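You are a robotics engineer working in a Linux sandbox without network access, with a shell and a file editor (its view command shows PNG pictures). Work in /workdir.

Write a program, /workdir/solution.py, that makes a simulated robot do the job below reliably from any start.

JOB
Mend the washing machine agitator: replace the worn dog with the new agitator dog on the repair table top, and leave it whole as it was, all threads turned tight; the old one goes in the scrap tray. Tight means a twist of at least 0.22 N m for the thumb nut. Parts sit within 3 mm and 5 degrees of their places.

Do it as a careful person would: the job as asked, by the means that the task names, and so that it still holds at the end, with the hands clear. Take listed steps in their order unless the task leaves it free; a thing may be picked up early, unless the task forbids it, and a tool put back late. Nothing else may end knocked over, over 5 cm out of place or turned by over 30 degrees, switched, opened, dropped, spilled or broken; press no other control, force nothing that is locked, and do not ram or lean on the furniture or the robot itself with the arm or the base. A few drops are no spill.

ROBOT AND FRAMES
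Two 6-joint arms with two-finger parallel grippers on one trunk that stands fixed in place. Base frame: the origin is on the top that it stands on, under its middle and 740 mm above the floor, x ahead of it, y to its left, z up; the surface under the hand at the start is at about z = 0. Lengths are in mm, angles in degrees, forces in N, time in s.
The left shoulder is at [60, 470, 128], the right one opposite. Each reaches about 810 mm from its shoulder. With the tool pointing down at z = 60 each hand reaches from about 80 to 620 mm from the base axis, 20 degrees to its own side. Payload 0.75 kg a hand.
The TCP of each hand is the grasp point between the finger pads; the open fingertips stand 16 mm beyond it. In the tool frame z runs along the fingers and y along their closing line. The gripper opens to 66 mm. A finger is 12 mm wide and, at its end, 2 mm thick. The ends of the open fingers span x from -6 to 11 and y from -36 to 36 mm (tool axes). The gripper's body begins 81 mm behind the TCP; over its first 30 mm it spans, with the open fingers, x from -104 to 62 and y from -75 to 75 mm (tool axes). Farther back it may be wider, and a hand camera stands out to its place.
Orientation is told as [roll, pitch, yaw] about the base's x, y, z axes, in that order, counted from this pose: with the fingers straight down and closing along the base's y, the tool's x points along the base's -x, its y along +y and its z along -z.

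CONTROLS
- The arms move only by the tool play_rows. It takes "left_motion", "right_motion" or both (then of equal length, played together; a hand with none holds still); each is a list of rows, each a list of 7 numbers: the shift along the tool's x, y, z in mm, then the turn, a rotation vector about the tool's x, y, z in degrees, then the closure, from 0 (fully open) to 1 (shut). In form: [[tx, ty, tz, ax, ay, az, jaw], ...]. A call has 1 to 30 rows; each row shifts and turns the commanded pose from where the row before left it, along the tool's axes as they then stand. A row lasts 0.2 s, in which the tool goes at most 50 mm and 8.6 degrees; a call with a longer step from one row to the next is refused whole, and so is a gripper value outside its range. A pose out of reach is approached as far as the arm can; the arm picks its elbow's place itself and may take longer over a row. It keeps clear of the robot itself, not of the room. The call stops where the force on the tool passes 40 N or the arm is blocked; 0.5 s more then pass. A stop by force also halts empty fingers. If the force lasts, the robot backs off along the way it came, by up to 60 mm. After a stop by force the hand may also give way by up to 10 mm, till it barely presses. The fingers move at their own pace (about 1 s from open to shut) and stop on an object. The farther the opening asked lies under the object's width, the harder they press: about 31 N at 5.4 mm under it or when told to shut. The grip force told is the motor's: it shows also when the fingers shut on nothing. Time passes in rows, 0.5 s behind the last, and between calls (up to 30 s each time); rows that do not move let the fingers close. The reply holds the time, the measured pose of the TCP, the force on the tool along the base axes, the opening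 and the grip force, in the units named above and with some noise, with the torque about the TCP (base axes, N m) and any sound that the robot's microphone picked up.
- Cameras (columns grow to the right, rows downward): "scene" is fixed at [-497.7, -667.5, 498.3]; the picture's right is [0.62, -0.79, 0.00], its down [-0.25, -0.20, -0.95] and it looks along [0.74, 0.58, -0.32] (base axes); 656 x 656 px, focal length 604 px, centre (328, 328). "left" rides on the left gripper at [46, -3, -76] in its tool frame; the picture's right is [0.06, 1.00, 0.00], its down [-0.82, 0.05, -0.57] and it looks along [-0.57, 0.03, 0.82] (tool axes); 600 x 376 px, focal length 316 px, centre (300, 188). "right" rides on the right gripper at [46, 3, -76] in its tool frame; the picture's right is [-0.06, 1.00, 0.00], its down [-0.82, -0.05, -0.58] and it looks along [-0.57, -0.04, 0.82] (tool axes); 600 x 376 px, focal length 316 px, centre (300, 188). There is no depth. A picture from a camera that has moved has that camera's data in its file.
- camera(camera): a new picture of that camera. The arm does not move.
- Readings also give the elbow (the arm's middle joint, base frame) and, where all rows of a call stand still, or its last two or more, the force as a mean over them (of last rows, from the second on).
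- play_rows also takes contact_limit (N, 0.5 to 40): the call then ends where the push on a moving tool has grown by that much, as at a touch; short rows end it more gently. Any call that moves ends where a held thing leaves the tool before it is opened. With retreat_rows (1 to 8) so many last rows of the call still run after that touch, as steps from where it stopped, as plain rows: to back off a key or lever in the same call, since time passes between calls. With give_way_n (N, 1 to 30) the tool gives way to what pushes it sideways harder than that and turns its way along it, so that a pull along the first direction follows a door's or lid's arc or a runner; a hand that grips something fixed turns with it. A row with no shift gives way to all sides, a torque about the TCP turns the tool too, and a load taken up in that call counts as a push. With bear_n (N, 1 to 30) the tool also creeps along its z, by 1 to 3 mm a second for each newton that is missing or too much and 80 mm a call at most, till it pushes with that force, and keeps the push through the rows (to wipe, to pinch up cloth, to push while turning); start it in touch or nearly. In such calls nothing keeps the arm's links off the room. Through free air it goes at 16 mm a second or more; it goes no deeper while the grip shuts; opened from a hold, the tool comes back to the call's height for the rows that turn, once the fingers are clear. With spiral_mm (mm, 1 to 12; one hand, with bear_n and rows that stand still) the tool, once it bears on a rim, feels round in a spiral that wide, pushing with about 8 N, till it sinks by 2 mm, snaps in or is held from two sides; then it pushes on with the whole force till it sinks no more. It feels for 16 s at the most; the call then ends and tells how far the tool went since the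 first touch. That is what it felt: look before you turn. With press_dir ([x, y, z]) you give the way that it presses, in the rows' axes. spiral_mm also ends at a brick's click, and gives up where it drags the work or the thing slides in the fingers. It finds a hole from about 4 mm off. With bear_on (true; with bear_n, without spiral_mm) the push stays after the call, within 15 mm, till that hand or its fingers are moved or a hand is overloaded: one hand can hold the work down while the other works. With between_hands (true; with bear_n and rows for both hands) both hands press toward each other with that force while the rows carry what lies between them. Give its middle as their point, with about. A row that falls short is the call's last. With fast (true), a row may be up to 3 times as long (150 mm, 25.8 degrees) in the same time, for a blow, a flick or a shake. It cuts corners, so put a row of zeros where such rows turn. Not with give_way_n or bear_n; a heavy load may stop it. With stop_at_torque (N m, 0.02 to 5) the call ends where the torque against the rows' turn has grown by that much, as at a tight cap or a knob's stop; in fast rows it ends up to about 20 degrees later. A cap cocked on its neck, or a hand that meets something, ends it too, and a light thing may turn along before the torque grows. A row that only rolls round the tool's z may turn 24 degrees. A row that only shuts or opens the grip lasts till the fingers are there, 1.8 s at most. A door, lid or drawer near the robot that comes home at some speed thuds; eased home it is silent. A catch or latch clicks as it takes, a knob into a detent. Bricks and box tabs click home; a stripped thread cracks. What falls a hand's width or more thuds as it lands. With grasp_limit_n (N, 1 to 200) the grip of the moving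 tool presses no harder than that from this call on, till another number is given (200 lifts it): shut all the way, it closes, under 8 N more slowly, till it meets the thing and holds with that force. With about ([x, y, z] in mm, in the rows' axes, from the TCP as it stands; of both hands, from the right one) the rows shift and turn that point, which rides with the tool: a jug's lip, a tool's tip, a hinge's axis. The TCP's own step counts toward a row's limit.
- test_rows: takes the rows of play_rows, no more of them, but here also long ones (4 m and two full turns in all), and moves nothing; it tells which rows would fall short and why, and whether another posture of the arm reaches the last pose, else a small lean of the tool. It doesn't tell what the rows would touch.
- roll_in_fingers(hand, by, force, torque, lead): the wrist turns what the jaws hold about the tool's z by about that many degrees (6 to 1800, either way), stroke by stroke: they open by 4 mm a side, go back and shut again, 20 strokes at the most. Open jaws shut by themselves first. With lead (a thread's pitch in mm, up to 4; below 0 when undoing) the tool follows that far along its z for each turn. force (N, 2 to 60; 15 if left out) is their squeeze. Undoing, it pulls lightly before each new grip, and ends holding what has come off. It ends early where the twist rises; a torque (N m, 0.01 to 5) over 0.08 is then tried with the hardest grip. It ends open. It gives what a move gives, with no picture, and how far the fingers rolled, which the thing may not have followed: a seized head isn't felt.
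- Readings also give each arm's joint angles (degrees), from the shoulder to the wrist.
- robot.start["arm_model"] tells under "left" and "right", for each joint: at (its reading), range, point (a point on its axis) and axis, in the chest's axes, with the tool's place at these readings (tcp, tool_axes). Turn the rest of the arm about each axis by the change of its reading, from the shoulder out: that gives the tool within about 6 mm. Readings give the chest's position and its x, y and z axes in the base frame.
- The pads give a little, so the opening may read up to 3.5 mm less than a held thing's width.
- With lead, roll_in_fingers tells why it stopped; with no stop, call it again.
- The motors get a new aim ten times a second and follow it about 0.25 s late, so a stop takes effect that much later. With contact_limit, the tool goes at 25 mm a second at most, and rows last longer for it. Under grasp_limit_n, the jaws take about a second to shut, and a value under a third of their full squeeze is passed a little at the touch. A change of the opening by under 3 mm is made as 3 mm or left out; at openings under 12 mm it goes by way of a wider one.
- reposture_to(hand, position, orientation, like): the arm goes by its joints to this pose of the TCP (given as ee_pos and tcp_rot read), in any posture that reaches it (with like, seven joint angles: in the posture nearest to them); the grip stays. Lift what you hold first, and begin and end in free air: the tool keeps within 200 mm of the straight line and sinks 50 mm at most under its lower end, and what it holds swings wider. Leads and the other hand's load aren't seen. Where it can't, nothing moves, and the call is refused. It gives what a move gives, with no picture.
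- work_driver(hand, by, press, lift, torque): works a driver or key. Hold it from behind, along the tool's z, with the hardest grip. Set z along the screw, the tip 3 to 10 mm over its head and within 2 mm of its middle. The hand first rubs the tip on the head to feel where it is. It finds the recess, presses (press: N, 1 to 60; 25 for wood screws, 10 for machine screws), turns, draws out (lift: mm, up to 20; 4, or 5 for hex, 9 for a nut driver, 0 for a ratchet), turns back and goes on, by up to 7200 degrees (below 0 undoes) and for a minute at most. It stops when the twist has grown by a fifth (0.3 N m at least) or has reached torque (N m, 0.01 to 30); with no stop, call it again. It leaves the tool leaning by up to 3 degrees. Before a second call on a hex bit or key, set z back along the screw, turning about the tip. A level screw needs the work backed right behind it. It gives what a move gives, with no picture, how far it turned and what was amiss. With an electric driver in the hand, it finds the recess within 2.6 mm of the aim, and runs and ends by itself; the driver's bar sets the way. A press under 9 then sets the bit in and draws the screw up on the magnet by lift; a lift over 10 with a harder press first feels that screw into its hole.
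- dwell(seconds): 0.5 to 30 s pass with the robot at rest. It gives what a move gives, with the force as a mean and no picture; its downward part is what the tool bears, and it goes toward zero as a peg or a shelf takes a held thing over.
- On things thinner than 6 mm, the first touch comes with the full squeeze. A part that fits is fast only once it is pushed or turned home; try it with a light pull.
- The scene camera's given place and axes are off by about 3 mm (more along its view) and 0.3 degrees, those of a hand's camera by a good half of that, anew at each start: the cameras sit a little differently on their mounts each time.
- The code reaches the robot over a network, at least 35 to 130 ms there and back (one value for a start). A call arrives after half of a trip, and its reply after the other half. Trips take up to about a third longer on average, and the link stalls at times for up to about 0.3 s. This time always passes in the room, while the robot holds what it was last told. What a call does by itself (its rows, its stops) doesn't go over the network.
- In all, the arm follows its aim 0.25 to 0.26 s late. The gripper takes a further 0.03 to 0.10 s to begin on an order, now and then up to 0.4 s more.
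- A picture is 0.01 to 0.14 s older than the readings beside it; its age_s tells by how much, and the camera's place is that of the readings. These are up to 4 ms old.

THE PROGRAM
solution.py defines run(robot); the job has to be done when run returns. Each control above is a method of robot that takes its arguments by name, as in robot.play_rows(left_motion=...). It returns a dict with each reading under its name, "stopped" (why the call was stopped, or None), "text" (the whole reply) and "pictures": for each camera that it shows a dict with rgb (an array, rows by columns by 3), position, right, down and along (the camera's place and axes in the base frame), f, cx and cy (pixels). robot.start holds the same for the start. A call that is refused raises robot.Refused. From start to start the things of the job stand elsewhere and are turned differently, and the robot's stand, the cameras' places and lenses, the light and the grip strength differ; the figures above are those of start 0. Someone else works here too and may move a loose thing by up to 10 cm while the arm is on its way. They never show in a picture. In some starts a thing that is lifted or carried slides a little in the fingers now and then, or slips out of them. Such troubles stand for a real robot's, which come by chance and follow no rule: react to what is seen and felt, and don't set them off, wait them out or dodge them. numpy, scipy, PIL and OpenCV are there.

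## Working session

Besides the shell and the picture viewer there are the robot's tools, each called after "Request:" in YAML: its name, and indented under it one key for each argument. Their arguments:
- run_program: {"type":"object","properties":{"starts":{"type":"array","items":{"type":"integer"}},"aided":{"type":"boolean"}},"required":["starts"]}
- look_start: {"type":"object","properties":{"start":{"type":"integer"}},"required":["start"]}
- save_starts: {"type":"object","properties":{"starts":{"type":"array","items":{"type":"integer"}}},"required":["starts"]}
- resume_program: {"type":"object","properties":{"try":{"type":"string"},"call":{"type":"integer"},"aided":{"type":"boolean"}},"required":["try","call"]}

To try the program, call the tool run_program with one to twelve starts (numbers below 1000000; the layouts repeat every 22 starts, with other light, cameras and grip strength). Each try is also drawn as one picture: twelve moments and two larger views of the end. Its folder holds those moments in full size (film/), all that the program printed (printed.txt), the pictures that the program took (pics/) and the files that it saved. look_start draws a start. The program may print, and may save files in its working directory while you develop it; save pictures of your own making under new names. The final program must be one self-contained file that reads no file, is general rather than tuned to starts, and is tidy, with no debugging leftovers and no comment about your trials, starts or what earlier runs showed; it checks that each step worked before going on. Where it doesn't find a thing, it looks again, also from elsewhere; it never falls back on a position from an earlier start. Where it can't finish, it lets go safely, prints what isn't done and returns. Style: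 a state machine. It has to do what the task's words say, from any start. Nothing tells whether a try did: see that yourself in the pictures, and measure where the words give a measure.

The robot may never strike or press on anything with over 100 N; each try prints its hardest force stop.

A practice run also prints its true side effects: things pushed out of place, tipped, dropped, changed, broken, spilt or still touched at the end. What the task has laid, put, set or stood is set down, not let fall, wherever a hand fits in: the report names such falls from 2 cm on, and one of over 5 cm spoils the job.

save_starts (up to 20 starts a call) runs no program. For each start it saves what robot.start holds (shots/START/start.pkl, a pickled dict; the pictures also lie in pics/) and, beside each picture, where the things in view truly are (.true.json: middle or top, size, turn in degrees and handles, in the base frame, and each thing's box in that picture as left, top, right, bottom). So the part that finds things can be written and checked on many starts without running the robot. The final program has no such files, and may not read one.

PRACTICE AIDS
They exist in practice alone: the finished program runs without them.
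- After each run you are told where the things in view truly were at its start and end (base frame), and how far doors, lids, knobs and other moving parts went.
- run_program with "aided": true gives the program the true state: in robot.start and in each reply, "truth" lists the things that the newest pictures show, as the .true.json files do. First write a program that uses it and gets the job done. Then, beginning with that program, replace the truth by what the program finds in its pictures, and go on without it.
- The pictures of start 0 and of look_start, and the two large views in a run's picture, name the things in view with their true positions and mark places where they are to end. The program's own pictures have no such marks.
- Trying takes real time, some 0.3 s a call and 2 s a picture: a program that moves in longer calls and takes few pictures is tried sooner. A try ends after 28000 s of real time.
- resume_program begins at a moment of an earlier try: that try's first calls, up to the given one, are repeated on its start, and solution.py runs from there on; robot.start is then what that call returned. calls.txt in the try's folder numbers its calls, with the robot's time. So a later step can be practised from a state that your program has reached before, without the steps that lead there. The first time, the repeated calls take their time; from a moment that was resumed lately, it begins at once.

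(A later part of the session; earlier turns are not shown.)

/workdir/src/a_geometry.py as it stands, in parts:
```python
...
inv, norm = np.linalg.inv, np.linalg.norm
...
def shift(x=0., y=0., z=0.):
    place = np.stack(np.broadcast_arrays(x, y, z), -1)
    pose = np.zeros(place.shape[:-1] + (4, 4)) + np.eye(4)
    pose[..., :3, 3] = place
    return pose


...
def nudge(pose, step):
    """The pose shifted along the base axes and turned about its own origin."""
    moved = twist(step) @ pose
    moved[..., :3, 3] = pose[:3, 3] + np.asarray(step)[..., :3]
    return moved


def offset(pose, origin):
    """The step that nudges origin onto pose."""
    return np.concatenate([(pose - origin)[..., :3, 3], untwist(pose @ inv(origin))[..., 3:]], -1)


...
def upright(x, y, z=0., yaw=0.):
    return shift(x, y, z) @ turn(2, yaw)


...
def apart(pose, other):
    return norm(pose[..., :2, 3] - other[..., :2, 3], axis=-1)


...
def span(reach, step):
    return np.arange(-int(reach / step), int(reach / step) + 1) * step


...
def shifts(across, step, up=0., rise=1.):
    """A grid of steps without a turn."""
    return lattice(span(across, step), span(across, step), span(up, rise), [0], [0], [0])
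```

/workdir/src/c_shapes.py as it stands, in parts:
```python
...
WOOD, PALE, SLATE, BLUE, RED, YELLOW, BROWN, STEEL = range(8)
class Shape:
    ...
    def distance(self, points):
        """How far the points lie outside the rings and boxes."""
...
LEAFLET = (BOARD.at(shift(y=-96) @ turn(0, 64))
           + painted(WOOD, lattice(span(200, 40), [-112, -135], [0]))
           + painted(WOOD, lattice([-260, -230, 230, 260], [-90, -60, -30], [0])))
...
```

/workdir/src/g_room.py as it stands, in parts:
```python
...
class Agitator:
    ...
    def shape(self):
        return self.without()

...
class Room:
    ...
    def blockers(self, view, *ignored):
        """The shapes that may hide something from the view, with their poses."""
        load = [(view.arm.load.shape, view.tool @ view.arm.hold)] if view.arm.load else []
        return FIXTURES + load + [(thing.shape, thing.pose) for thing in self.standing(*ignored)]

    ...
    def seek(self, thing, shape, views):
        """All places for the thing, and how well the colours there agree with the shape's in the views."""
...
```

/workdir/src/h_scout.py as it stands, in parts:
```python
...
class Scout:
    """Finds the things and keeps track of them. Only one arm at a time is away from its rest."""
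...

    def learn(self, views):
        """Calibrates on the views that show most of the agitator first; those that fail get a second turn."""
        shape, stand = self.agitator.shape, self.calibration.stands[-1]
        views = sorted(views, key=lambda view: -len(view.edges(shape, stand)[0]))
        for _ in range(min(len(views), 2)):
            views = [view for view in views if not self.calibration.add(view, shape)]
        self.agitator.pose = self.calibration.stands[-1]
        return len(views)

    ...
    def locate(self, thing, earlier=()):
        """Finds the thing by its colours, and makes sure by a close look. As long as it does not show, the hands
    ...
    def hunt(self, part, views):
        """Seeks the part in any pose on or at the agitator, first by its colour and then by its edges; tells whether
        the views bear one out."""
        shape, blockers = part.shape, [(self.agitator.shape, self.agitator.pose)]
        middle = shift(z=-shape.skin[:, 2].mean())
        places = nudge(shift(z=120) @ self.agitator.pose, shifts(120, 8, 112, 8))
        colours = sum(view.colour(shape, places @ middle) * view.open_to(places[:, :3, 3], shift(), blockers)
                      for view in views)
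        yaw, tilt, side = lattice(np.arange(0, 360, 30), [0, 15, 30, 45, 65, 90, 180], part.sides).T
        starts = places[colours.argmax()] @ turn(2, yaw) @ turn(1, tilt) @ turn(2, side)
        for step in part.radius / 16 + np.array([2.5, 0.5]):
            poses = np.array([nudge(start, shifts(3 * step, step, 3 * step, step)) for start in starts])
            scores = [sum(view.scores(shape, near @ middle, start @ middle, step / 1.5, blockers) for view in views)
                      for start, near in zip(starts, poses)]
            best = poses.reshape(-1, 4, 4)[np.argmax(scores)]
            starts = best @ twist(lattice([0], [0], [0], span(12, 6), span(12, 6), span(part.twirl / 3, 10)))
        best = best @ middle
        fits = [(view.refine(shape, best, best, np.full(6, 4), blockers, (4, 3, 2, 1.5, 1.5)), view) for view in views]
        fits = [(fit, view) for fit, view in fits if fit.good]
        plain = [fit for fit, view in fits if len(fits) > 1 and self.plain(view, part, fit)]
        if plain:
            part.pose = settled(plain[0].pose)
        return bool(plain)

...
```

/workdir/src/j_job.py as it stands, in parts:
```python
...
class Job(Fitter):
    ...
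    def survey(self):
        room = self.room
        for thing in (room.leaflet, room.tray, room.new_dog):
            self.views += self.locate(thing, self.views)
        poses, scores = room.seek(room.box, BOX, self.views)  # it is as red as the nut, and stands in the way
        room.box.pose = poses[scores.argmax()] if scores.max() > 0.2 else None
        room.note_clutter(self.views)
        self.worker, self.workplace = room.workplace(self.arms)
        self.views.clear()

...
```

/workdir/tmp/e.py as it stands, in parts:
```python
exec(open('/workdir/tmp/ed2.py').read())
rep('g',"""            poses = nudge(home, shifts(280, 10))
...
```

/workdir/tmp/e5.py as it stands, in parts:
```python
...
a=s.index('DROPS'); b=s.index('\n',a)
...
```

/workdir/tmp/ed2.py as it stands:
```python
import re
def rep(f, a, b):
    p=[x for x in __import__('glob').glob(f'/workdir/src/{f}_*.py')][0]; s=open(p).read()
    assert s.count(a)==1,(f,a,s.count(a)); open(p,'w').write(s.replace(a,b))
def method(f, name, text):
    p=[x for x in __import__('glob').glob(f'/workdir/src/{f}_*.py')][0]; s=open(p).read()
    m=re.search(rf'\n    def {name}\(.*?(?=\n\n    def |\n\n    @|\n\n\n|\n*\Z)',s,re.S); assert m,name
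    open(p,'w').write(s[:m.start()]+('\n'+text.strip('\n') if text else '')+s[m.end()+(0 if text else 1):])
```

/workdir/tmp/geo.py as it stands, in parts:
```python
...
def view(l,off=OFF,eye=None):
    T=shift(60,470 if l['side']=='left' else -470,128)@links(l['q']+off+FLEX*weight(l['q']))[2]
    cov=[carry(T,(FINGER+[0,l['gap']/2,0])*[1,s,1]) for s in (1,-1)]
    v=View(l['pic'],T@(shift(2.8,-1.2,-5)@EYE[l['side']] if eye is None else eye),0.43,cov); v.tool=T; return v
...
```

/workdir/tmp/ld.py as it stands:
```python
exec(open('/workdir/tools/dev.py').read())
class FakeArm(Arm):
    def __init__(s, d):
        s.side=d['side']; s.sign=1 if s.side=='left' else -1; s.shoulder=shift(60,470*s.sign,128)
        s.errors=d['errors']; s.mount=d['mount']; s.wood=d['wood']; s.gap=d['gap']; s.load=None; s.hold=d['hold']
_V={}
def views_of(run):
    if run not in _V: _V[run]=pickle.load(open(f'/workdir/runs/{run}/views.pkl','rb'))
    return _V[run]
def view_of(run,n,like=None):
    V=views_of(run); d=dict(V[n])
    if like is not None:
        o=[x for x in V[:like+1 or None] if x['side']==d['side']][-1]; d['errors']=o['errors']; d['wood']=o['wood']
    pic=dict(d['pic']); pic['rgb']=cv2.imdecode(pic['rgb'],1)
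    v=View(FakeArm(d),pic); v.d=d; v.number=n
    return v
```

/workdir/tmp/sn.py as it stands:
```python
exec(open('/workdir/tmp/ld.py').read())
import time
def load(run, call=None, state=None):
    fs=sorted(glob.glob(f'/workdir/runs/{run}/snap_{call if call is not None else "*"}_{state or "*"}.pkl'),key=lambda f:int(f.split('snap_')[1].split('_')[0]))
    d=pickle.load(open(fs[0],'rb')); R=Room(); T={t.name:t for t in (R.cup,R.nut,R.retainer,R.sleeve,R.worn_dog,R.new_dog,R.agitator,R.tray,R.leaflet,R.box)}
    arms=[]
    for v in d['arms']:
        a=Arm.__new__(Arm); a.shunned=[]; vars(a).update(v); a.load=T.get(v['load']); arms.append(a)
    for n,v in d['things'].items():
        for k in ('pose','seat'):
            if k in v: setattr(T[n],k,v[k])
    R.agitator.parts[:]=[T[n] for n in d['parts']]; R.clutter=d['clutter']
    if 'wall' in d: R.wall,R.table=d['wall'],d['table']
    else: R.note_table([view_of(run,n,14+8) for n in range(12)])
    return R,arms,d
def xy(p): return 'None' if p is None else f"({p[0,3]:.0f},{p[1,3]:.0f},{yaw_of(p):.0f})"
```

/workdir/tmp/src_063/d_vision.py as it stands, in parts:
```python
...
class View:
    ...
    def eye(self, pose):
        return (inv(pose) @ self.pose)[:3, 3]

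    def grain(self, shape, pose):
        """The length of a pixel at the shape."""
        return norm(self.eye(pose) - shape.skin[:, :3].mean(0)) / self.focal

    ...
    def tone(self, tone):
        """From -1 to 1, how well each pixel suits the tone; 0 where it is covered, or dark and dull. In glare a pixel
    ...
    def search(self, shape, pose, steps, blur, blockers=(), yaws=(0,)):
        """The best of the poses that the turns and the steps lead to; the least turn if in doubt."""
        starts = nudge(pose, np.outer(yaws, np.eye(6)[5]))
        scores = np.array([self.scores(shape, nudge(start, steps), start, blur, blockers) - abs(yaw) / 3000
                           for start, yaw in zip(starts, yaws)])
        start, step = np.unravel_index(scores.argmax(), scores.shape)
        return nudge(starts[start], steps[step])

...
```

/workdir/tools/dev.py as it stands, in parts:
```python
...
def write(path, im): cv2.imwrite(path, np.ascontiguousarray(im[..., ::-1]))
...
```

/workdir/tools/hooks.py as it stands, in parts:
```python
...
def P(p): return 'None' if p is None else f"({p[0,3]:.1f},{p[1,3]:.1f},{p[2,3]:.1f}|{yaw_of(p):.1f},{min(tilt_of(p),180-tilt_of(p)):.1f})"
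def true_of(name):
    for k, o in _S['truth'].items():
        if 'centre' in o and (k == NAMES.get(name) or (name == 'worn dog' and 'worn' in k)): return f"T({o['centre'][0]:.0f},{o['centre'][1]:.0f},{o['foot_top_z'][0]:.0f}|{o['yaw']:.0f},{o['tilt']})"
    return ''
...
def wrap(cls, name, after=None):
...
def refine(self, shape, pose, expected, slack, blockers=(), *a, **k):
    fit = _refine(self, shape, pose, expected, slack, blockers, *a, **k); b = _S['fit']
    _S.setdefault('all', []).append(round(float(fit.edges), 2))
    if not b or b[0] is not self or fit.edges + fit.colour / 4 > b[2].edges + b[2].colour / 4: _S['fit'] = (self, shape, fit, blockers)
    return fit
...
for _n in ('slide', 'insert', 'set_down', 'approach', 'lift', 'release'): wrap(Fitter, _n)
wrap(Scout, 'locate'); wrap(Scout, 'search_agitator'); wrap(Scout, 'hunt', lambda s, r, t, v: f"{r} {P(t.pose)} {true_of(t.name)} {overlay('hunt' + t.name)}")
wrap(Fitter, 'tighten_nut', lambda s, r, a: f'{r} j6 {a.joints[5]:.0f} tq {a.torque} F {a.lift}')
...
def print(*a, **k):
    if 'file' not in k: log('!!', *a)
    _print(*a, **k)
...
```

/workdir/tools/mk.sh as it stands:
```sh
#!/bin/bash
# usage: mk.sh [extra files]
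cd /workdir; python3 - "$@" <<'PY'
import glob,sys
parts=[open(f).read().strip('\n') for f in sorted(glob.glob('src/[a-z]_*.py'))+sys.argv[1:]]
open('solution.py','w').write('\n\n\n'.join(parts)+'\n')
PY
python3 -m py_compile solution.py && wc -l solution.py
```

```bash
cd /workdir && cat > tmp/lf.py <<'EOF'
import re,glob,collections,numpy as np
for name in ('leaflet','scrap tray','new dog'):
  rows=[]
  for f in sorted(glob.glob('/workdir/runs/0[3-6]*/out.txt')):
    for l in open(f):
        if 'STATE CUP_OFF' in l: break
        m=re.search(rf'sight +{name} \((.*?)\|(.*?),.*-> (\w+) \((.*?),(.*?),(.*?)\|(.*?),.*?\) (?:T\((.*?),(.*?),.*?\|(.*?),.*?\))? #(\d+) e([\d.]+) c(-?[\d.]+)',l)
        if m and m[3]=='True' and m[8]:
            x,y,yaw=float(m[4]),float(m[5]),float(m[7]); tx,ty,tyaw=map(float,(m[8],m[9],m[10]))
            rows.append((f.split('/')[3],x-tx,y-ty,(yaw-tyaw+90)%180-90,float(m[12]),float(m[13]),m[11]))
  A=np.array([r[1:6] for r in rows]); med=np.median(A,0); print(name,len(rows),med.round(2),'e',np.percentile(A[:,3],[0,5,25,50]),'c',np.percentile(A[:,4],[0,5,25,50]))
  for r in rows:
    if np.hypot(r[1]-med[0],r[2]-med[1])>(25 if name=='leaflet' else 12) or abs(r[3]-med[2])>(5 if name=='leaflet' else 20) or r[4]<0.5: print('  ',r[0],np.round(r[1:6],2),r[6])
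EOF
python3 tmp/lf.py; grep -m3 -n "leaflet" runs/054_start303/out.txt | cut -c1-200
```

```text
leaflet 134 [ 2.3   0.45 -0.4   0.62  0.7 ] e [0.41 0.5  0.58 0.62] c [0.28   0.5665 0.6425 0.7   ]
   030_start11 [  4.5  197.9  -60.7    0.56   0.67] 23
   034_start16 [ 19.3  -10.3    6.7    0.45   0.58] 20
   035_start16 [13.2  22.4   2.6   0.48  0.64] 21
   036_start16 [ 8.5  33.4   4.1   0.55  0.67] 20
   045_start105 [-10.     0.7   -7.9    0.67   0.61] 20
   052_start10 [ 5.4   3.8  -0.5   0.46  0.68] 20
   052_start16 [ 5.9  34.3   4.3   0.47  0.65] 21
   054_start303 [ 85.4  145.   -41.4    0.41   0.43] 20
   063_start451 [ 8.7   8.3  -5.5   0.56  0.57] 20
   063_start478 [ 9.1  30.6   1.9   0.63  0.28] 20
   064_start13 [ -8.5  -22.4   -3.6    0.62   0.77] 23
   064_start13 [ -8.6  -22.4   -3.5    0.65   0.76] 26
   064_start13 [ -8.5  -22.3   -3.5    0.65   0.78] 29
   064_start13 [ -8.3  -22.6   -3.5    0.68   0.77] 32
scrap tray 134 [-0.55  2.25  0.4   0.83  0.76] e [0.59  0.676 0.8   0.83 ] c [0.3    0.6265 0.71   0.76  ]
   037_start105 [  3.9  -11.5   -1.     0.85   0.86] 21
   045_start105 [  3.6  -11.7   -1.     0.88   0.86] 21
   054_start303 [-11.1   -9.5  -83.7    0.69   0.53] 21
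new dog 183 [-0.7   0.4  -0.5   0.81  0.67] e [0.44 0.53 0.74 0.81] c [-0.07   0.292  0.52   0.67 ]
   030_start18 [ -6.1   12.   -88.4    0.52   0.6 ] 22
   033_start18 [ -4.7   11.5  -59.3    0.57   0.59] 22
   034_start18 [-4.9  11.7  -1.8   0.92  0.35] 22
   037_start106 [ -5.2   10.5  -74.4    0.53   0.5 ] 22
   054_start303 [15.4  -6.8  -2.2   0.9   0.78] 22
   054_start304 [ -4.7   10.8  -74.9    0.44   0.58] 22
   060_start304 [-7.1  14.8  -1.2   0.69  0.37] 2
   060_start304 [-22.4   28.    12.5    0.53   0.82] 3
   060_start304 [ -5.1   12.6  -72.3    0.62   0.73] 7
   060_start304 [-12.2   23.4  -83.7    0.53   0.62] 8
   060_start304 [-8.6  14.8  -0.9   0.71  0.42] 9
   060_start304 [-7.5  15.2  -1.2   0.67  0.41] 10
   060_start304 [-20.4   26.     1.9    0.6    0.82] 11
   060_start304 [-7.5  13.2  -1.9   0.78  0.48] 17
   060_start304 [-6.9  15.   -0.5   0.78  0.44] 18
   060_start304 [-21.9   27.2   -0.4    0.64   0.84] 19
   060_start304 [-9.6   9.   -9.6   0.67  0.13] 20
   060_start304 [-9.1  19.2  12.    0.61  0.7 ] 23
   060_start304 [-7.2  16.7   0.    0.66  0.52] 24
   060_start304 [-6.3  13.9  -0.9   0.76  0.34] 25
   060_start304 [-22.2   27.3   -1.9    0.51   0.84] 26
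   060_start304 [-12.2   19.7   17.     0.58   0.75] 30
   060_start304 [-18.2   29.5  -66.     0.47   0.86] 31
   061_start304 [-7.3  14.6  -1.5   0.75  0.44] 2
   061_start304 [-7.3  16.    0.2   0.66  0.55] 3
   061_start304 [-7.7  14.5  -1.4   0.69  0.55] 7
   061_start304 [-7.6  15.2  -0.1   0.63  0.48] 8
   061_start304 [-7.8  14.9   0.1   0.66  0.55] 12
   061_start304 [-6.9  13.8  -1.1   0.76  0.39] 13
   061_start304 [-22.1   26.8    5.2    0.6    0.85] 14
   061_start304 [-7.4  15.2   0.7   0.79  0.58] 18
   061_start304 [-7.1  14.1   0.5   0.7   0.47] 19
   061_start304 [-7.8  15.2   0.2   0.62  0.44] 20
   061_start304 [-8.5  14.7  -0.2   0.68  0.55] 24
   061_start304 [ -9.2   14.9  -13.7    0.45   0.59] 25
   061_start304 [-8.3  13.8  -1.4   0.6   0.47] 26
   061_start304 [-7.7  14.9  -0.3   0.67  0.48] 27
   061_start304 [-7.9  15.3   0.    0.53  0.53] 28
   061_start304 [-7.7  14.9   0.4   0.69  0.59] 32
   061_start304 [-7.9  14.5  -0.8   0.7   0.45] 33
   061_start304 [-7.8  15.2  -0.7   0.66  0.56] 34
   062_start304 [-7.4  14.7  -0.8   0.69  0.42] 2
   062_start304 [-7.9  16.5  -2.4   0.49  0.85] 3
   063_start414 [ -5.2   11.   -71.7    0.51   0.52] 22
   063_start436 [ -6.6   14.3  -85.4    0.52   0.68] 22
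52:[45 t108 r159]  locate leaflet
55:[48 t120 r173]   sight  leaflet (440.0,80.0,0.0|-120.0,0.0) 117.0 1.0 -> True (501.4,31.0,-0.3|-116.4,0.0) T(416,-114,0|-75,0) #20 e0.41 c0.43 all[0.41]
```

```bash
cd /workdir && tools/mk.sh && python3 - <<'EOF'
exec(open('/workdir/tmp/sn.py').read())
run='054_start303'
V=views_of(run)
print([(v['side'],v['wood']) for v in (V[11],V[19])])
views=[view_of(run,i,19) for i in range(22)]
ims=[]
for v in views:
    im=v.rgb.copy(); t=((v.tone(PALE)+1)*127).astype(np.uint8)
    ims.append(np.vstack([cv2.resize(im,None,fx=.4,fy=.4),cv2.resize(np.dstack([t]*3),None,fx=.4,fy=.4)]))
ims+= [ims[0]*0]*2
write('/workdir/tmp/m.png',np.vstack([np.hstack(ims[i:i+8]) for i in range(0,24,8)]))
R,arms,d=load(run,None,'CUP_OFF'); R.leaflet.pose=R.tray.pose=R.new_dog.pose=None
for n in (12,20,21):
    p,s=R.seek(R.leaflet,LEAFLET,views[:n]); o=np.argsort(-s)[:3]
    near=(apart(p,shift(416,-114))<30)
    print(n,[(xy(p[i]),round(s[i],2)) for i in o],'true',s[near].max().round(2))
EOF
```

```text
1904 solution.py
[('right', None), ('left', array([0.45, 0.18, 4.97], dtype=float32))]
12 [('(400,-60,-100)', np.float64(2.89)), ('(400,-60,-90)', np.float64(2.84)), ('(400,-80,-90)', np.float64(2.71))] true 2.64
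20 [('(400,-60,-100)', np.float64(3.27)), ('(400,-60,-90)', np.float64(3.25)), ('(400,-80,-90)', np.float64(3.18))] true 3.01
21 [('(400,-60,-100)', np.float64(3.55)), ('(400,-60,-90)', np.float64(3.5)), ('(400,-20,-100)', np.float64(3.46))] true 3.22
```

View /workdir/tmp/m.png

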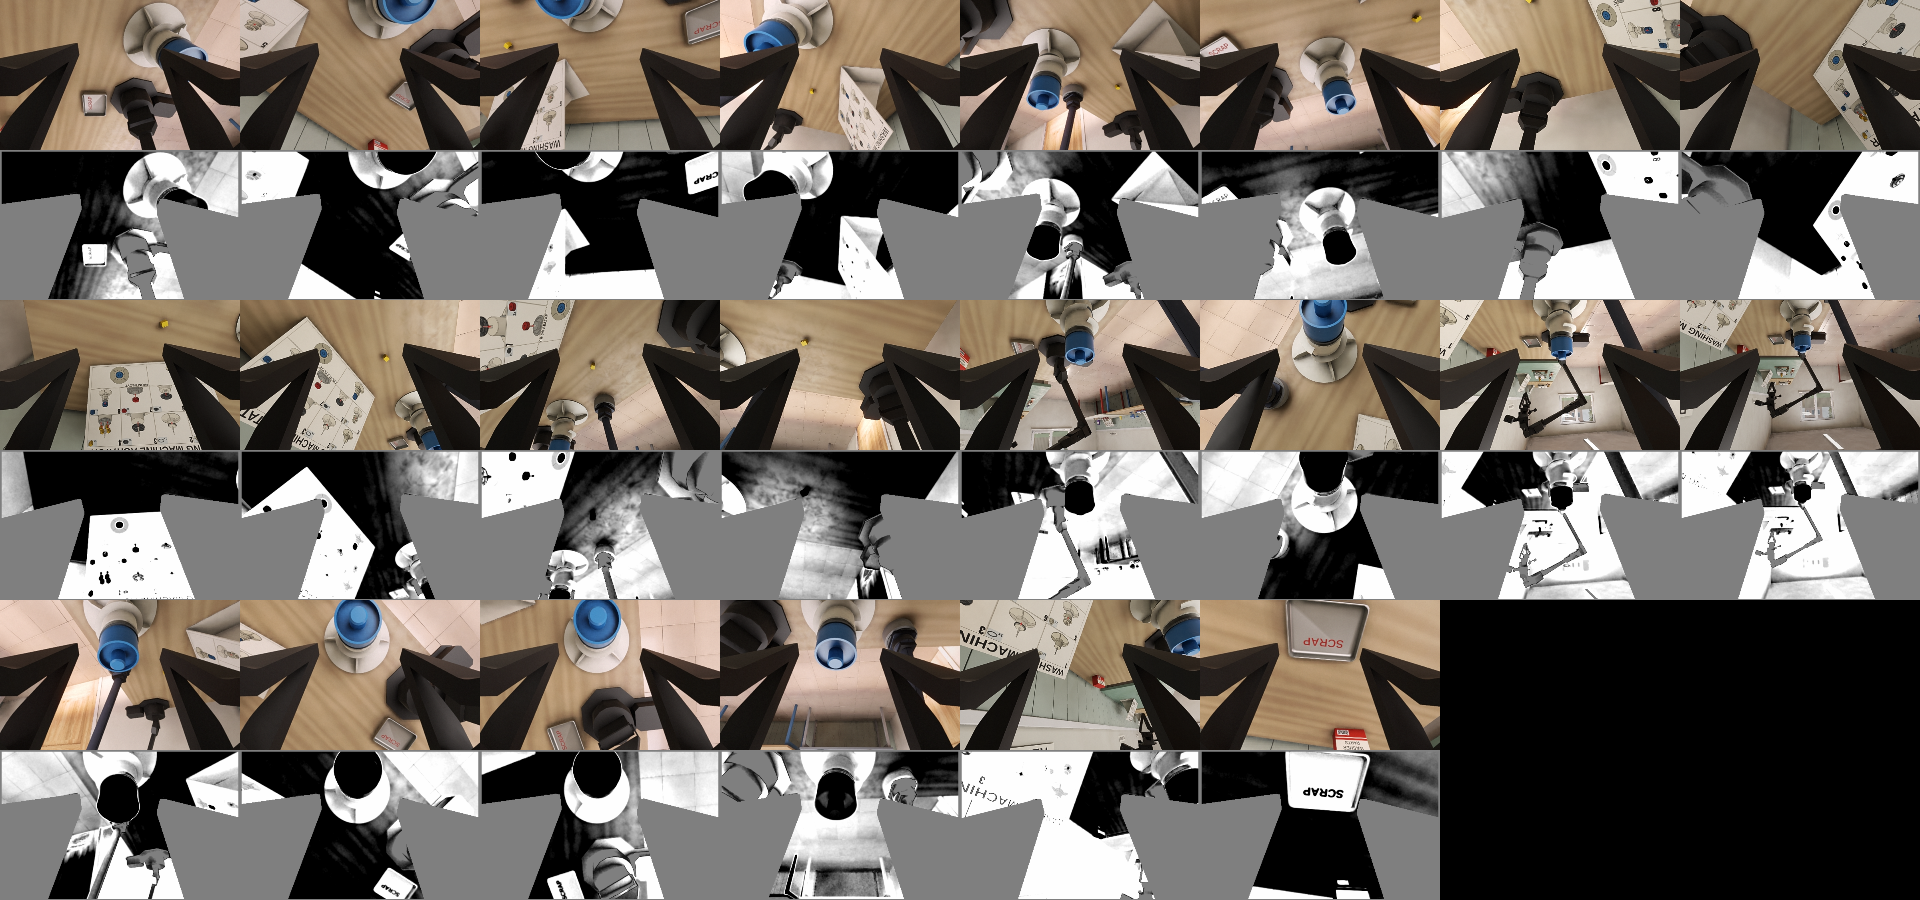

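```bash
cd /workdir && cat > tmp/lf2.py <<'EOF'
exec(open('/workdir/tmp/sn.py').read())
import sys,os
runs=[os.path.basename(os.path.dirname(f)) for f in sorted(glob.glob('/workdir/runs/0[56]*/views.pkl')) if glob.glob(os.path.dirname(f)+'/snap_*CUP_OFF.pkl')]
def trace(R, thing, views, pose):
    for reach, twirl in ((160, 30), (40, 8)):
        starts = nudge(pose, np.outer(span(twirl, twirl / 5), np.eye(6)[5]))
        poses = np.array([nudge(start, shifts(reach, reach / 8)) for start in starts]).reshape(-1, 4, 4)
        scores = sum(view.scores(thing.shape, poses, pose, reach / 16 / view.grain(thing.shape, pose), R.blockers(view, thing)) for view in views)
        pose = poses[scores.argmax()]
    return pose, scores.max()
for k,run in enumerate(runs):
    if k%2!=int(sys.argv[1]): continue
    V=views_of(run); n=len([v for v in V if v['call']<=int(glob.glob(f'/workdir/runs/{run}/snap_*_SURVEY.pkl')[0].split('snap_')[1].split('_')[0])])
    R,arms,d=load(run,None,'CUP_OFF'); old=R.leaflet.pose; R.leaflet.pose=R.tray.pose=R.new_dog.pose=None
    views=[view_of(run,i,n) for i in range(n)]
    T=[(o['centre'][:2],o['yaw']) for v in V for kk,o in v['truth'].items() if kk=='leaflet'][:1]
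    if not T: continue
    T=upright(*T[0][0],0,T[0][1]); E=lambda p: np.round(offset(p,T)[[0,1,5]]).astype(int).tolist()
    t=time.time(); p,s=R.seek(R.leaflet,LEAFLET,views); g=p[s.argmax()]; t1=time.time()
    f,sc=trace(R,R.leaflet,views,g)
    print(run,'old',E(old),'colour',E(g),'edges',E(f),round(sc,2),f'{t1-t:.1f} {time.time()-t1:.1f}s',flush=True)
    _V.clear()
EOF
(OMP_NUM_THREADS=1 timeout 500 python3 tmp/lf2.py 0 > tmp/w3_0.txt 2>&1 & OMP_NUM_THREADS=1 timeout 500 python3 tmp/lf2.py 1 > tmp/w3_1.txt 2>&1; wait); cat tmp/w3_0.txt tmp/w3_1.txt | sort
```

```text
052_start0 old [5, 3, 0] colour [-27, 41, -9] edges [3, 1, 0] 3.79 1.0 2.5s
052_start1 old [-1, 3, 0] colour [-11, 9, -5] edges [-1, -1, -1] 3.3 1.1 2.8s
052_start10 old [5, 4, 0] colour [2, 5, -2] edges [2, -5, -2] 3.46 0.9 2.4s
052_start16 old [6, 34, 4] colour [-12, 44, -5] edges [3, 4, -1] 2.85 1.0 2.6s
052_start2 old [-8, -8, -1] colour [-15, 41, 0] edges [-5, -4, -2] 3.93 0.8 2.3s
052_start3 old [0, 1, -1] colour [0, -3, -3] edges [0, 2, -1] 1.97 0.9 2.4s
052_start4 old [9, 2, 1] colour [19, 48, 2] edges [9, 3, 0] 4.19 0.9 2.3s
052_start5 old [-3, -10, -1] colour [-20, -1, -10] edges [0, -1, -1] 3.27 0.8 2.3s
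052_start6 old [3, 0, 0] colour [11, -5, 0] edges [1, 0, 0] 3.63 0.9 2.3s
052_start7 old [1, -3, -1] colour [11, -6, -2] edges [6, -1, 0] 3.68 0.9 2.5s
052_start8 old [10, -3, 0] colour [6, 13, -3] edges [11, -2, 0] 4.63 0.9 2.4s
052_start9 old [0, -6, -1] colour [-3, 7, -3] edges [2, -3, -1] 3.57 0.9 2.3s
054_start301 old [3, 7, 0] colour [-10, -13, -5] edges [0, 2, -1] 4.0 0.9 2.3s
054_start302 old [10, 13, 0] colour [8, 4, 5] edges [3, 9, 1] 2.64 0.9 2.3s
054_start303 old [85, 145, -41] colour [24, 194, -45] edges [24, -6, -9] 1.86 0.8 2.3s
054_start304 old [-7, -9, -1] colour [-5, -9, -3] edges [-5, -4, -1] 2.99 1.0 2.6s
054_start305 old [6, 0, -1] colour [-2, 34, -8] edges [3, -1, -2] 3.63 1.0 2.4s
054_start306 old [4, 2, 0] colour [14, 10, 0] edges [4, 5, 0] 4.13 0.8 2.4s
054_start307 old [1, -9, -1] colour [5, -6, -2] edges [5, -11, 0] 3.86 0.8 2.4s
054_start308 old [4, 2, 0] colour [-27, 41, -9] edges [3, 1, 0] 4.12 0.9 2.4s
054_start309 old [-1, 2, 0] colour [-11, 9, -5] edges [-6, 4, -1] 3.66 1.0 2.7s
054_start310 old [-8, -8, -1] colour [-15, 41, 0] edges [-5, -4, -2] 4.17 0.9 2.4s
054_start311 old [-2, 1, -1] colour [0, -3, -3] edges [0, 7, -1] 2.34 0.9 2.5s
063_start300 old [3, 0, 0] colour [-2, -41, 4] edges [8, 4, 0] 2.21 0.9 2.4s
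063_start408 old [2, 0, 0] colour [-8, 11, -9] edges [2, 1, -2] 2.67 1.0 2.4s
063_start414 old [-6, -7, -1] colour [-5, -9, -3] edges [-5, -4, -1] 3.22 1.0 2.5s
063_start434 old [8, 11, 1] colour [8, 4, 5] edges [3, 9, -1] 2.8 0.9 2.4s
063_start436 old [-5, -7, -1] colour [-5, -9, -3] edges [-5, -4, -1] 3.01 0.9 2.5s
063_start451 old [9, 8, -6] colour [-32, 56, -17] edges [8, 1, -1] 2.34 0.9 2.5s
063_start454 old [9, 11, 1] colour [-2, -1, 4] edges [3, 4, 0] 2.63 0.9 2.4s
063_start478 old [9, 31, 2] colour [8, 4, 5] edges [8, 4, -1] 2.57 0.9 2.4s
063_start487 old [-1, 3, -1] colour [0, -3, -3] edges [0, 7, -1] 2.55 0.9 2.5s
063_start491 old [-2, -6, -2] colour [-9, -46, -2] edges [1, -1, 0] 3.34 1.0 2.5s
064_start0 old [5, 4, 0] colour [-7, 41, -9] edges [3, 1, 0] 3.86 1.0 2.5s
064_start1 old [0, 1, 0] colour [-11, 29, -5] edges [-1, -1, -1] 3.35 0.9 2.4s
064_start12 old [4, 3, 0] colour [-8, 11, -9] edges [2, 1, 0] 2.67 1.0 2.4s
064_start2 old [-8, -8, -1] colour [-15, 41, 0] edges [-5, -4, -2] 3.91 0.8 2.3s
064_start3 old [-2, 3, -1] colour [0, -3, -3] edges [0, 7, -1] 2.14 0.9 2.5s
064_start4 old [8, 1, 1] colour [19, 48, 2] edges [9, 3, 0] 4.13 0.9 2.5s
064_start5 old [-3, -10, -1] colour [-20, -1, -10] edges [0, -1, -1] 3.26 0.9 2.4s
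064_start6 old [3, 1, 0] colour [11, -5, 0] edges [1, 0, 0] 3.67 1.0 2.5s
064_start7 old [3, -3, 0] colour [11, -6, -2] edges [6, -1, 0] 3.68 0.9 2.6s
064_start8 old [11, -3, 0] colour [6, 13, -3] edges [11, -2, 0] 4.65 0.9 2.3s
064_start9 old [0, -6, -1] colour [-3, 7, -3] edges [2, -3, -1] 3.67 1.0 2.3s
```

```bash
cd /workdir && python3 - <<'EOF'
exec(open('/workdir/tmp/ed2.py').read())
rep('h',"""    def learn(self, views):""","""    def trace(self, thing, views):
        \"\"\"Moves a big thing to where its edges agree best with all the views.\"\"\"
        for reach, twirl in ((160, 30), (64, 15), (24, 5)):
            starts = nudge(thing.pose, np.outer(span(twirl, twirl / 5), np.eye(6)[5]))
            poses = np.vstack([nudge(start, shifts(reach, reach / 8)) for start in starts])
            scores = sum(view.scores(thing.shape, poses, thing.pose, reach / 16 / view.grain(thing.shape, thing.pose),
                                     self.room.blockers(view, thing)) for view in views)
            thing.pose = poses[scores.argmax()]

    def learn(self, views):""")
rep('j',"""        for thing in (room.leaflet, room.tray, room.new_dog):
            self.views += self.locate(thing, self.views)
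""","""        self.views += self.locate(room.leaflet, self.views)
        self.trace(room.leaflet, self.views)
        for thing in (room.tray, room.new_dog):
            self.views += self.locate(thing, self.views)
""")
s=open('/workdir/tools/hooks.py').read()
s=s.replace("wrap(Scout, 'locate');","wrap(Scout, 'locate'); wrap(Scout, 'trace', lambda s, r, t, v: f'{P(t.pose)} {true_of(t.name)}'); wrap(Fitter, 'draw_cup', lambda s, r, a: f'{a.sound} F {a.lift} {P(a.pose)}');")
open('/workdir/tools/hooks.py','w').write(s)
EOF
tools/mk.sh; awk 'length>120' src/*.py; python3 - <<'EOF'
exec(open('/workdir/tmp/sn.py').read())
for run,T in (('054_start303',(416,-114,-75)),):
    R,arms,d=load(run,None,'CUP_OFF'); S=Scout.__new__(Scout); S.room=R; R.tray.pose=R.new_dog.pose=None
    S.trace(R.leaflet,[view_of(run,i,20) for i in range(21)]); print(xy(R.leaflet.pose),T)
EOF
sed -n '/DROP new dog/,$p' runs/064_start6/out.txt | cut -c1-170 | grep -v "fly\|settle\|grip" | head -50
```

```text
1915 solution.py
(438,-133,-79) (416, -114, -75)
[495 t736 r1096]  DROP new dog off 12 (191.2,70.7,204.3|-178.6,0.1)
[496 t738 r1097]  >> heard: thud, thud
[497 t739 r1099]  >> heard: thud, thud, thud
[497 t739 r1099] !! While trying to set in the new dog: the new dog has left the fingers.
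[497 t739 r1099] recover 
[502 t745 r1104]  search_agitator new dog
[504 t749 r1111]   sight  agitator (228.3,73.6,0.3|-178.5,0.0) 20.0 -> True (228.6,74.7,-0.0|-178.0,0.0) T(227,72,0|-87,0) #85 e0.68 c0.43 all[0.68]
[504 t749 r1111]   gauge  new dog -> None seat 112.0 T(-158,-984,-740|29,90) #85 e0.65 c-0.93 all[0.65]
[507 t757 r1120]   sight  agitator (228.6,74.7,-0.0|-178.0,0.0) 20.0 -> True (226.9,75.0,-0.3|-176.9,0.0) T(227,72,0|-87,0) #86 e0.72 c0.44 all[0.72]
[507 t757 r1120]   gauge  new dog -> None seat 112.0 T(-158,-984,-740|29,90) #86 e0.72 c-0.95 all[0.72]
[510 t766 r1128]   sight  agitator (226.9,75.0,-0.3|-176.9,0.0) 20.0 -> True (227.5,73.3,0.0|-178.2,0.0) T(227,72,0|-87,0) #87 e0.77 c0.49 all[0.77]
[510 t766 r1128]   gauge  new dog -> None seat 112.0 T(-158,-984,-740|29,90) #87 e0.63 c-0.99 all[0.63]
[510 t766 r1163]   hunt new dog -> False (189.4,70.7,0.0|-178.6,0.0) T(-158,-984,-740|29,90) #87 e0.52 c0.62 all[0.57, 0.69, 0.52]
[510 t766 r1163]  locate new dog
[513 t804 r1198]   sight  new dog (190.1,70.7,0.0|-178.6,0.0) 18.0 -> False (189.4,70.7,0.0|-178.6,0.0) T(-158,-984,-740|29,90) #88 e0.00 c-1.00 all[0.0, 0.0, 0.0, 0.0, 0
[549 t917 r1335] !! While trying to set in the new dog: the new dog cannot be found.
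[549 t917 r1335] recover 
[551 t920 r1338]  locate agitator
[554 t931 r1351]   sight  agitator (232.3,73.5,0.0|-178.2,0.0) 67.0 -> True (228.1,75.6,-0.2|-177.8,0.0) T(227,72,0|-87,0) #102 e0.71 c0.42 all[0.71]
[554 t931 r1351]  stand_up agitator
[554 t931 r1351]  search_agitator new dog
[556 t934 r1355]   sight  agitator (228.1,75.6,-0.2|-177.8,0.0) 20.0 -> True (229.0,74.3,-0.2|-178.1,0.0) T(227,72,0|-87,0) #103 e0.70 c0.44 all[0.7]
[556 t934 r1355]   gauge  new dog -> None seat 112.0 T(-158,-984,-740|29,90) #103 e0.48 c-0.89 all[0.48]
[559 t942 r1365]   sight  agitator (229.0,74.3,-0.2|-178.1,0.0) 20.0 -> True (227.2,75.1,-0.4|-177.1,0.0) T(227,72,0|-87,0) #104 e0.74 c0.38 all[0.74]
[559 t942 r1366]   gauge  new dog -> None seat 112.0 T(-158,-984,-740|29,90) #104 e0.49 c-0.92 all[0.49]
[562 t951 r1376]   sight  agitator (227.2,75.1,-0.4|-177.1,0.0) 20.0 -> True (227.9,73.6,-0.1|-178.4,0.0) T(227,72,0|-87,0) #105 e0.79 c0.52 all[0.79]
[562 t951 r1376]   gauge  new dog -> None seat 112.0 T(-158,-984,-740|29,90) #105 e0.63 c-0.99 all[0.63]
[562 t951 r1415]   hunt new dog -> True (240.0,84.8,125.9|-78.3,81.7) T(-158,-984,-740|29,90) #105 e0.00 c-1.00 all[0.85, 0.76, 0.0]
[562 t951 r1415]  stand_up new dog
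[562 t951 r1416]   approach new dog 
[565 t986 r1445]    sight  new dog (240.0,84.8,125.9|-78.3,81.7) 14.0 180.0 -> True (239.9,87.6,126.7|-69.2,81.6) T(-158,-984,-740|29,90) #106 e0.81 c0.95 all[0.81, 0.63,
[569 t992 r1455]    sight  new dog (239.9,87.6,126.7|-69.2,81.6) 14.0 180.0 -> True (238.9,86.1,128.5|-76.8,81.1) T(-158,-984,-740|29,90) #107 e0.63 c0.95 all[0.63, 0.47,
[576 t1000 r1468]    lower (219.8,87.7,134.6|-6.0,9.5) 7.0  -> 3.3 at (216.6,87.8,137.9|-6.4,9.3) F 7.3
[577 t1000 r1469]    sight  new dog (238.9,86.1,128.5|-76.8,81.1) 14.0 4.0 -> True (239.1,85.6,129.1|-83.8,81.7) T(-158,-984,-740|29,90) #108 e0.56 c0.97 all[0.56, 0.52]
[583 t1009 r1488] !! While trying to set in the new dog: the new dog was missed by the fingers.
[583 t1009 r1488] recover 
[587 t1016 r1497]  search_agitator new dog
[589 t1020 r1502]   sight  agitator (227.9,73.6,-0.1|-178.4,0.0) 20.0 -> True (245.0,73.9,-0.0|172.0,0.0) T(243,72,0|-87,0) #109 e0.65 c0.56 all[0.65]
[589 t1020 r1502]   gauge  new dog -> None seat 112.0 T(-158,-984,-740|29,90) #109 e0.51 c-0.94 all[0.51]
[592 t1028 r1512]   sight  agitator (245.0,73.9,-0.0|172.0,0.0) 20.0 -> True (242.9,74.4,-0.3|173.0,0.0) T(243,72,0|-87,0) #110 e0.71 c0.44 all[0.71]
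[592 t1028 r1512]   gauge  new dog -> None seat 112.0 T(-158,-984,-740|29,90) #110 e0.51 c-0.90 all[0.51]
[595 t1037 r1522]   sight  agitator (242.9,74.4,-0.3|173.0,0.0) 20.0 -> True (243.6,72.8,0.1|172.2,0.0) T(243,72,0|-87,0) #111 e0.71 c0.51 all[0.71]
[595 t1037 r1522]   gauge  new dog -> None seat 112.0 T(-158,-984,-740|29,90) #111 e0.69 c-0.91 all[0.69]
[595 t1037 r1554]   hunt new dog -> False (239.1,85.6,0.0|-83.8,0.0) T(-158,-984,-740|29,90) #111 e0.82 c0.75 all[0.57, 0.81, 0.82]
[595 t1037 r1554]  locate new dog
[597 t1073 r1594]   sight  new dog (239.1,86.3,0.0|-83.8,0.0) 18.0 -> False (239.1,85.6,0.0|-83.8,0.0) T(-158,-984,-740|29,90) #112 e0.00 c-1.00 all[0.0, 0.0, 0.0, 0.0, 0
[608 t1110 r1648]   sight  new dog (212.0,240.0,0.0|-83.8,0.0) 18.0 -> False (239.1,85.6,0.0|-83.8,0.0) T(-158,-984,-740|29,90) #116 e0.66 c-1.00 all[0.46, 0.43, 0.41, 0.
[611 t1127 r1672]   sight  new dog (212.0,240.0,0.0|-83.8,0.0) 18.0 -> False (239.1,85.6,0.0|-83.8,0.0) T(-158,-984,-740|29,90) #117 e0.57 c-1.00 all[0.4, 0.42, 0.46, 0.5
[620 t1161 r1718]   sight  new dog (292.0,264.0,0.0|-83.8,0.0) 18.0 -> False (239.1,85.6,0.0|-83.8,0.0) T(-158,-984,-740|29,90) #119 e0.49 c-0.96 all[0.4, 0.3, 0.32, 0.29
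[623 t1176 r1741]   sight  new dog (292.0,264.0,0.0|-83.8,0.0) 18.0 -> False (239.1,85.6,0.0|-83.8,0.0) T(-158,-984,-740|29,90) #120 e0.64 c-1.00 all[0.5, 0.47, 0.47, 0.5
```

```bash
cd /workdir && python3 - <<'EOF'
exec(open('/workdir/tmp/ed2.py').read())
rep('h',"""        best = best @ middle
        fits = [(view.refine(shape, best""","""        if isinstance(part, Dog) and self.agitator.shape.distance((inv(self.agitator.pose) @ best)[None, :3, 3]) < 2:
            return False  # that is one of the sound dogs
        best = best @ middle
        fits = [(view.refine(shape, best""")
EOF
tools/mk.sh; awk 'length>120' src/*.py; cat tmp/h1.py | head -30; grep -h "hunt" runs/064_start[6-9]/out.txt | cut -c1-150
```

```text
1917 solution.py
exec(open('/workdir/tmp/ld.py').read())
import sys,time
def trial(run,name,ns,show=True):
    views=[view_of(run,n) for n in ns]; d=views[-1].d
    S=Scout.__new__(Scout); S.room=R=Room(); S.agitator=A=R.agitator
    T={t.name:t for t in (A,R.tray,R.leaflet,R.cup,R.nut,R.retainer,R.sleeve,R.worn_dog,R.new_dog)}
    for k,p in d['things'].items(): T[k].pose=p
    for k,s in d['parts'].items(): T[k].seat=s
    A.parts=[T[k] for k in d['parts'] if k!=name]; part=T[name]; part.pose=None
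    fits=[]; ref=View.refine
    def rf(s,*a,**k): f=ref(s,*a,**k); fits.append((s,f,a[1])); return f
    View.refine=rf; t=time.time(); ok=S.hunt(part,views); View.refine=ref
    key={'new dog':'agitator dog','cup':'softener cup','nut':'thumb nut','retainer':'retainer plate','sleeve':'auger sleeve'}.get(name,name)
    tr=[(o['centre'],o['tilt']) for v in views for k,o in v.d['truth'].items() if k==key][:1]
    p=fits[-1][2]
    print(run,name,ok,f'{time.time()-t:.0f}s',(p@shift(z=part.bulk.rings[:,3].max()/2))[:3,3].round(),tilt_of(p).round(),tr,[(round(float(f.edges),2),round(float(f.colour),2)) for v,f,_ in fits[-len(views):]])
    return [dots(v.rgb,[(v.pixels(v.edges(part.shape,f.pose if f.pose is not None else p)[0],f.pose if f.pose is not None else p),(255,0,255))],1,text=f'{run[4:]} {name} {ok}',size=8) for v,f,p in fits[-len(views):]]
if __name__=='__main__' and len(sys.argv)<2:
    write('/workdir/tmp/m.png',grid(trial('054_start309','cup',(27,28,29)),3))
[510 t766 r1163]   hunt new dog -> False (189.4,70.7,0.0|-178.6,0.0) T(-158,-984,-740|29,90) #87 e0.52 c0.62 all[0.57, 0.69, 0.52]
[562 t951 r1415]   hunt new dog -> True (240.0,84.8,125.9|-78.3,81.7) T(-158,-984,-740|29,90) #105 e0.00 c-1.00 all[0.85, 0.76, 0.0]
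[595 t1037 r1554]   hunt new dog -> False (239.1,85.6,0.0|-83.8,0.0) T(-158,-984,-740|29,90) #111 e0.82 c0.75 all[0.57, 0.81, 0.82]
[649 t1255 r1880]   hunt new dog -> False (239.1,85.6,0.0|-83.8,0.0) T(-158,-984,-740|29,90) #129 e0.75 c0.88 all[0.73, 0.72, 0.75]
[701 t1448 r2171]   hunt new dog -> False (239.1,85.6,0.0|-83.8,0.0) T(-158,-984,-740|29,90) #147 e0.82 c0.93 all[0.0, 0.63, 0.82]
[468 t727 r1145]   hunt new dog -> True (231.3,-93.8,117.4|173.5,2.2) T(228,-92,118|176,0) #86 e0.88 c0.94 all[0.81, 0.98, 0.88]
```

```bash
cd /workdir && rm -rf tmp/src_066 && cp -r src tmp/src_066 && tools/mk.sh tools/hooks.py
```

```text
2041 solution.py
```

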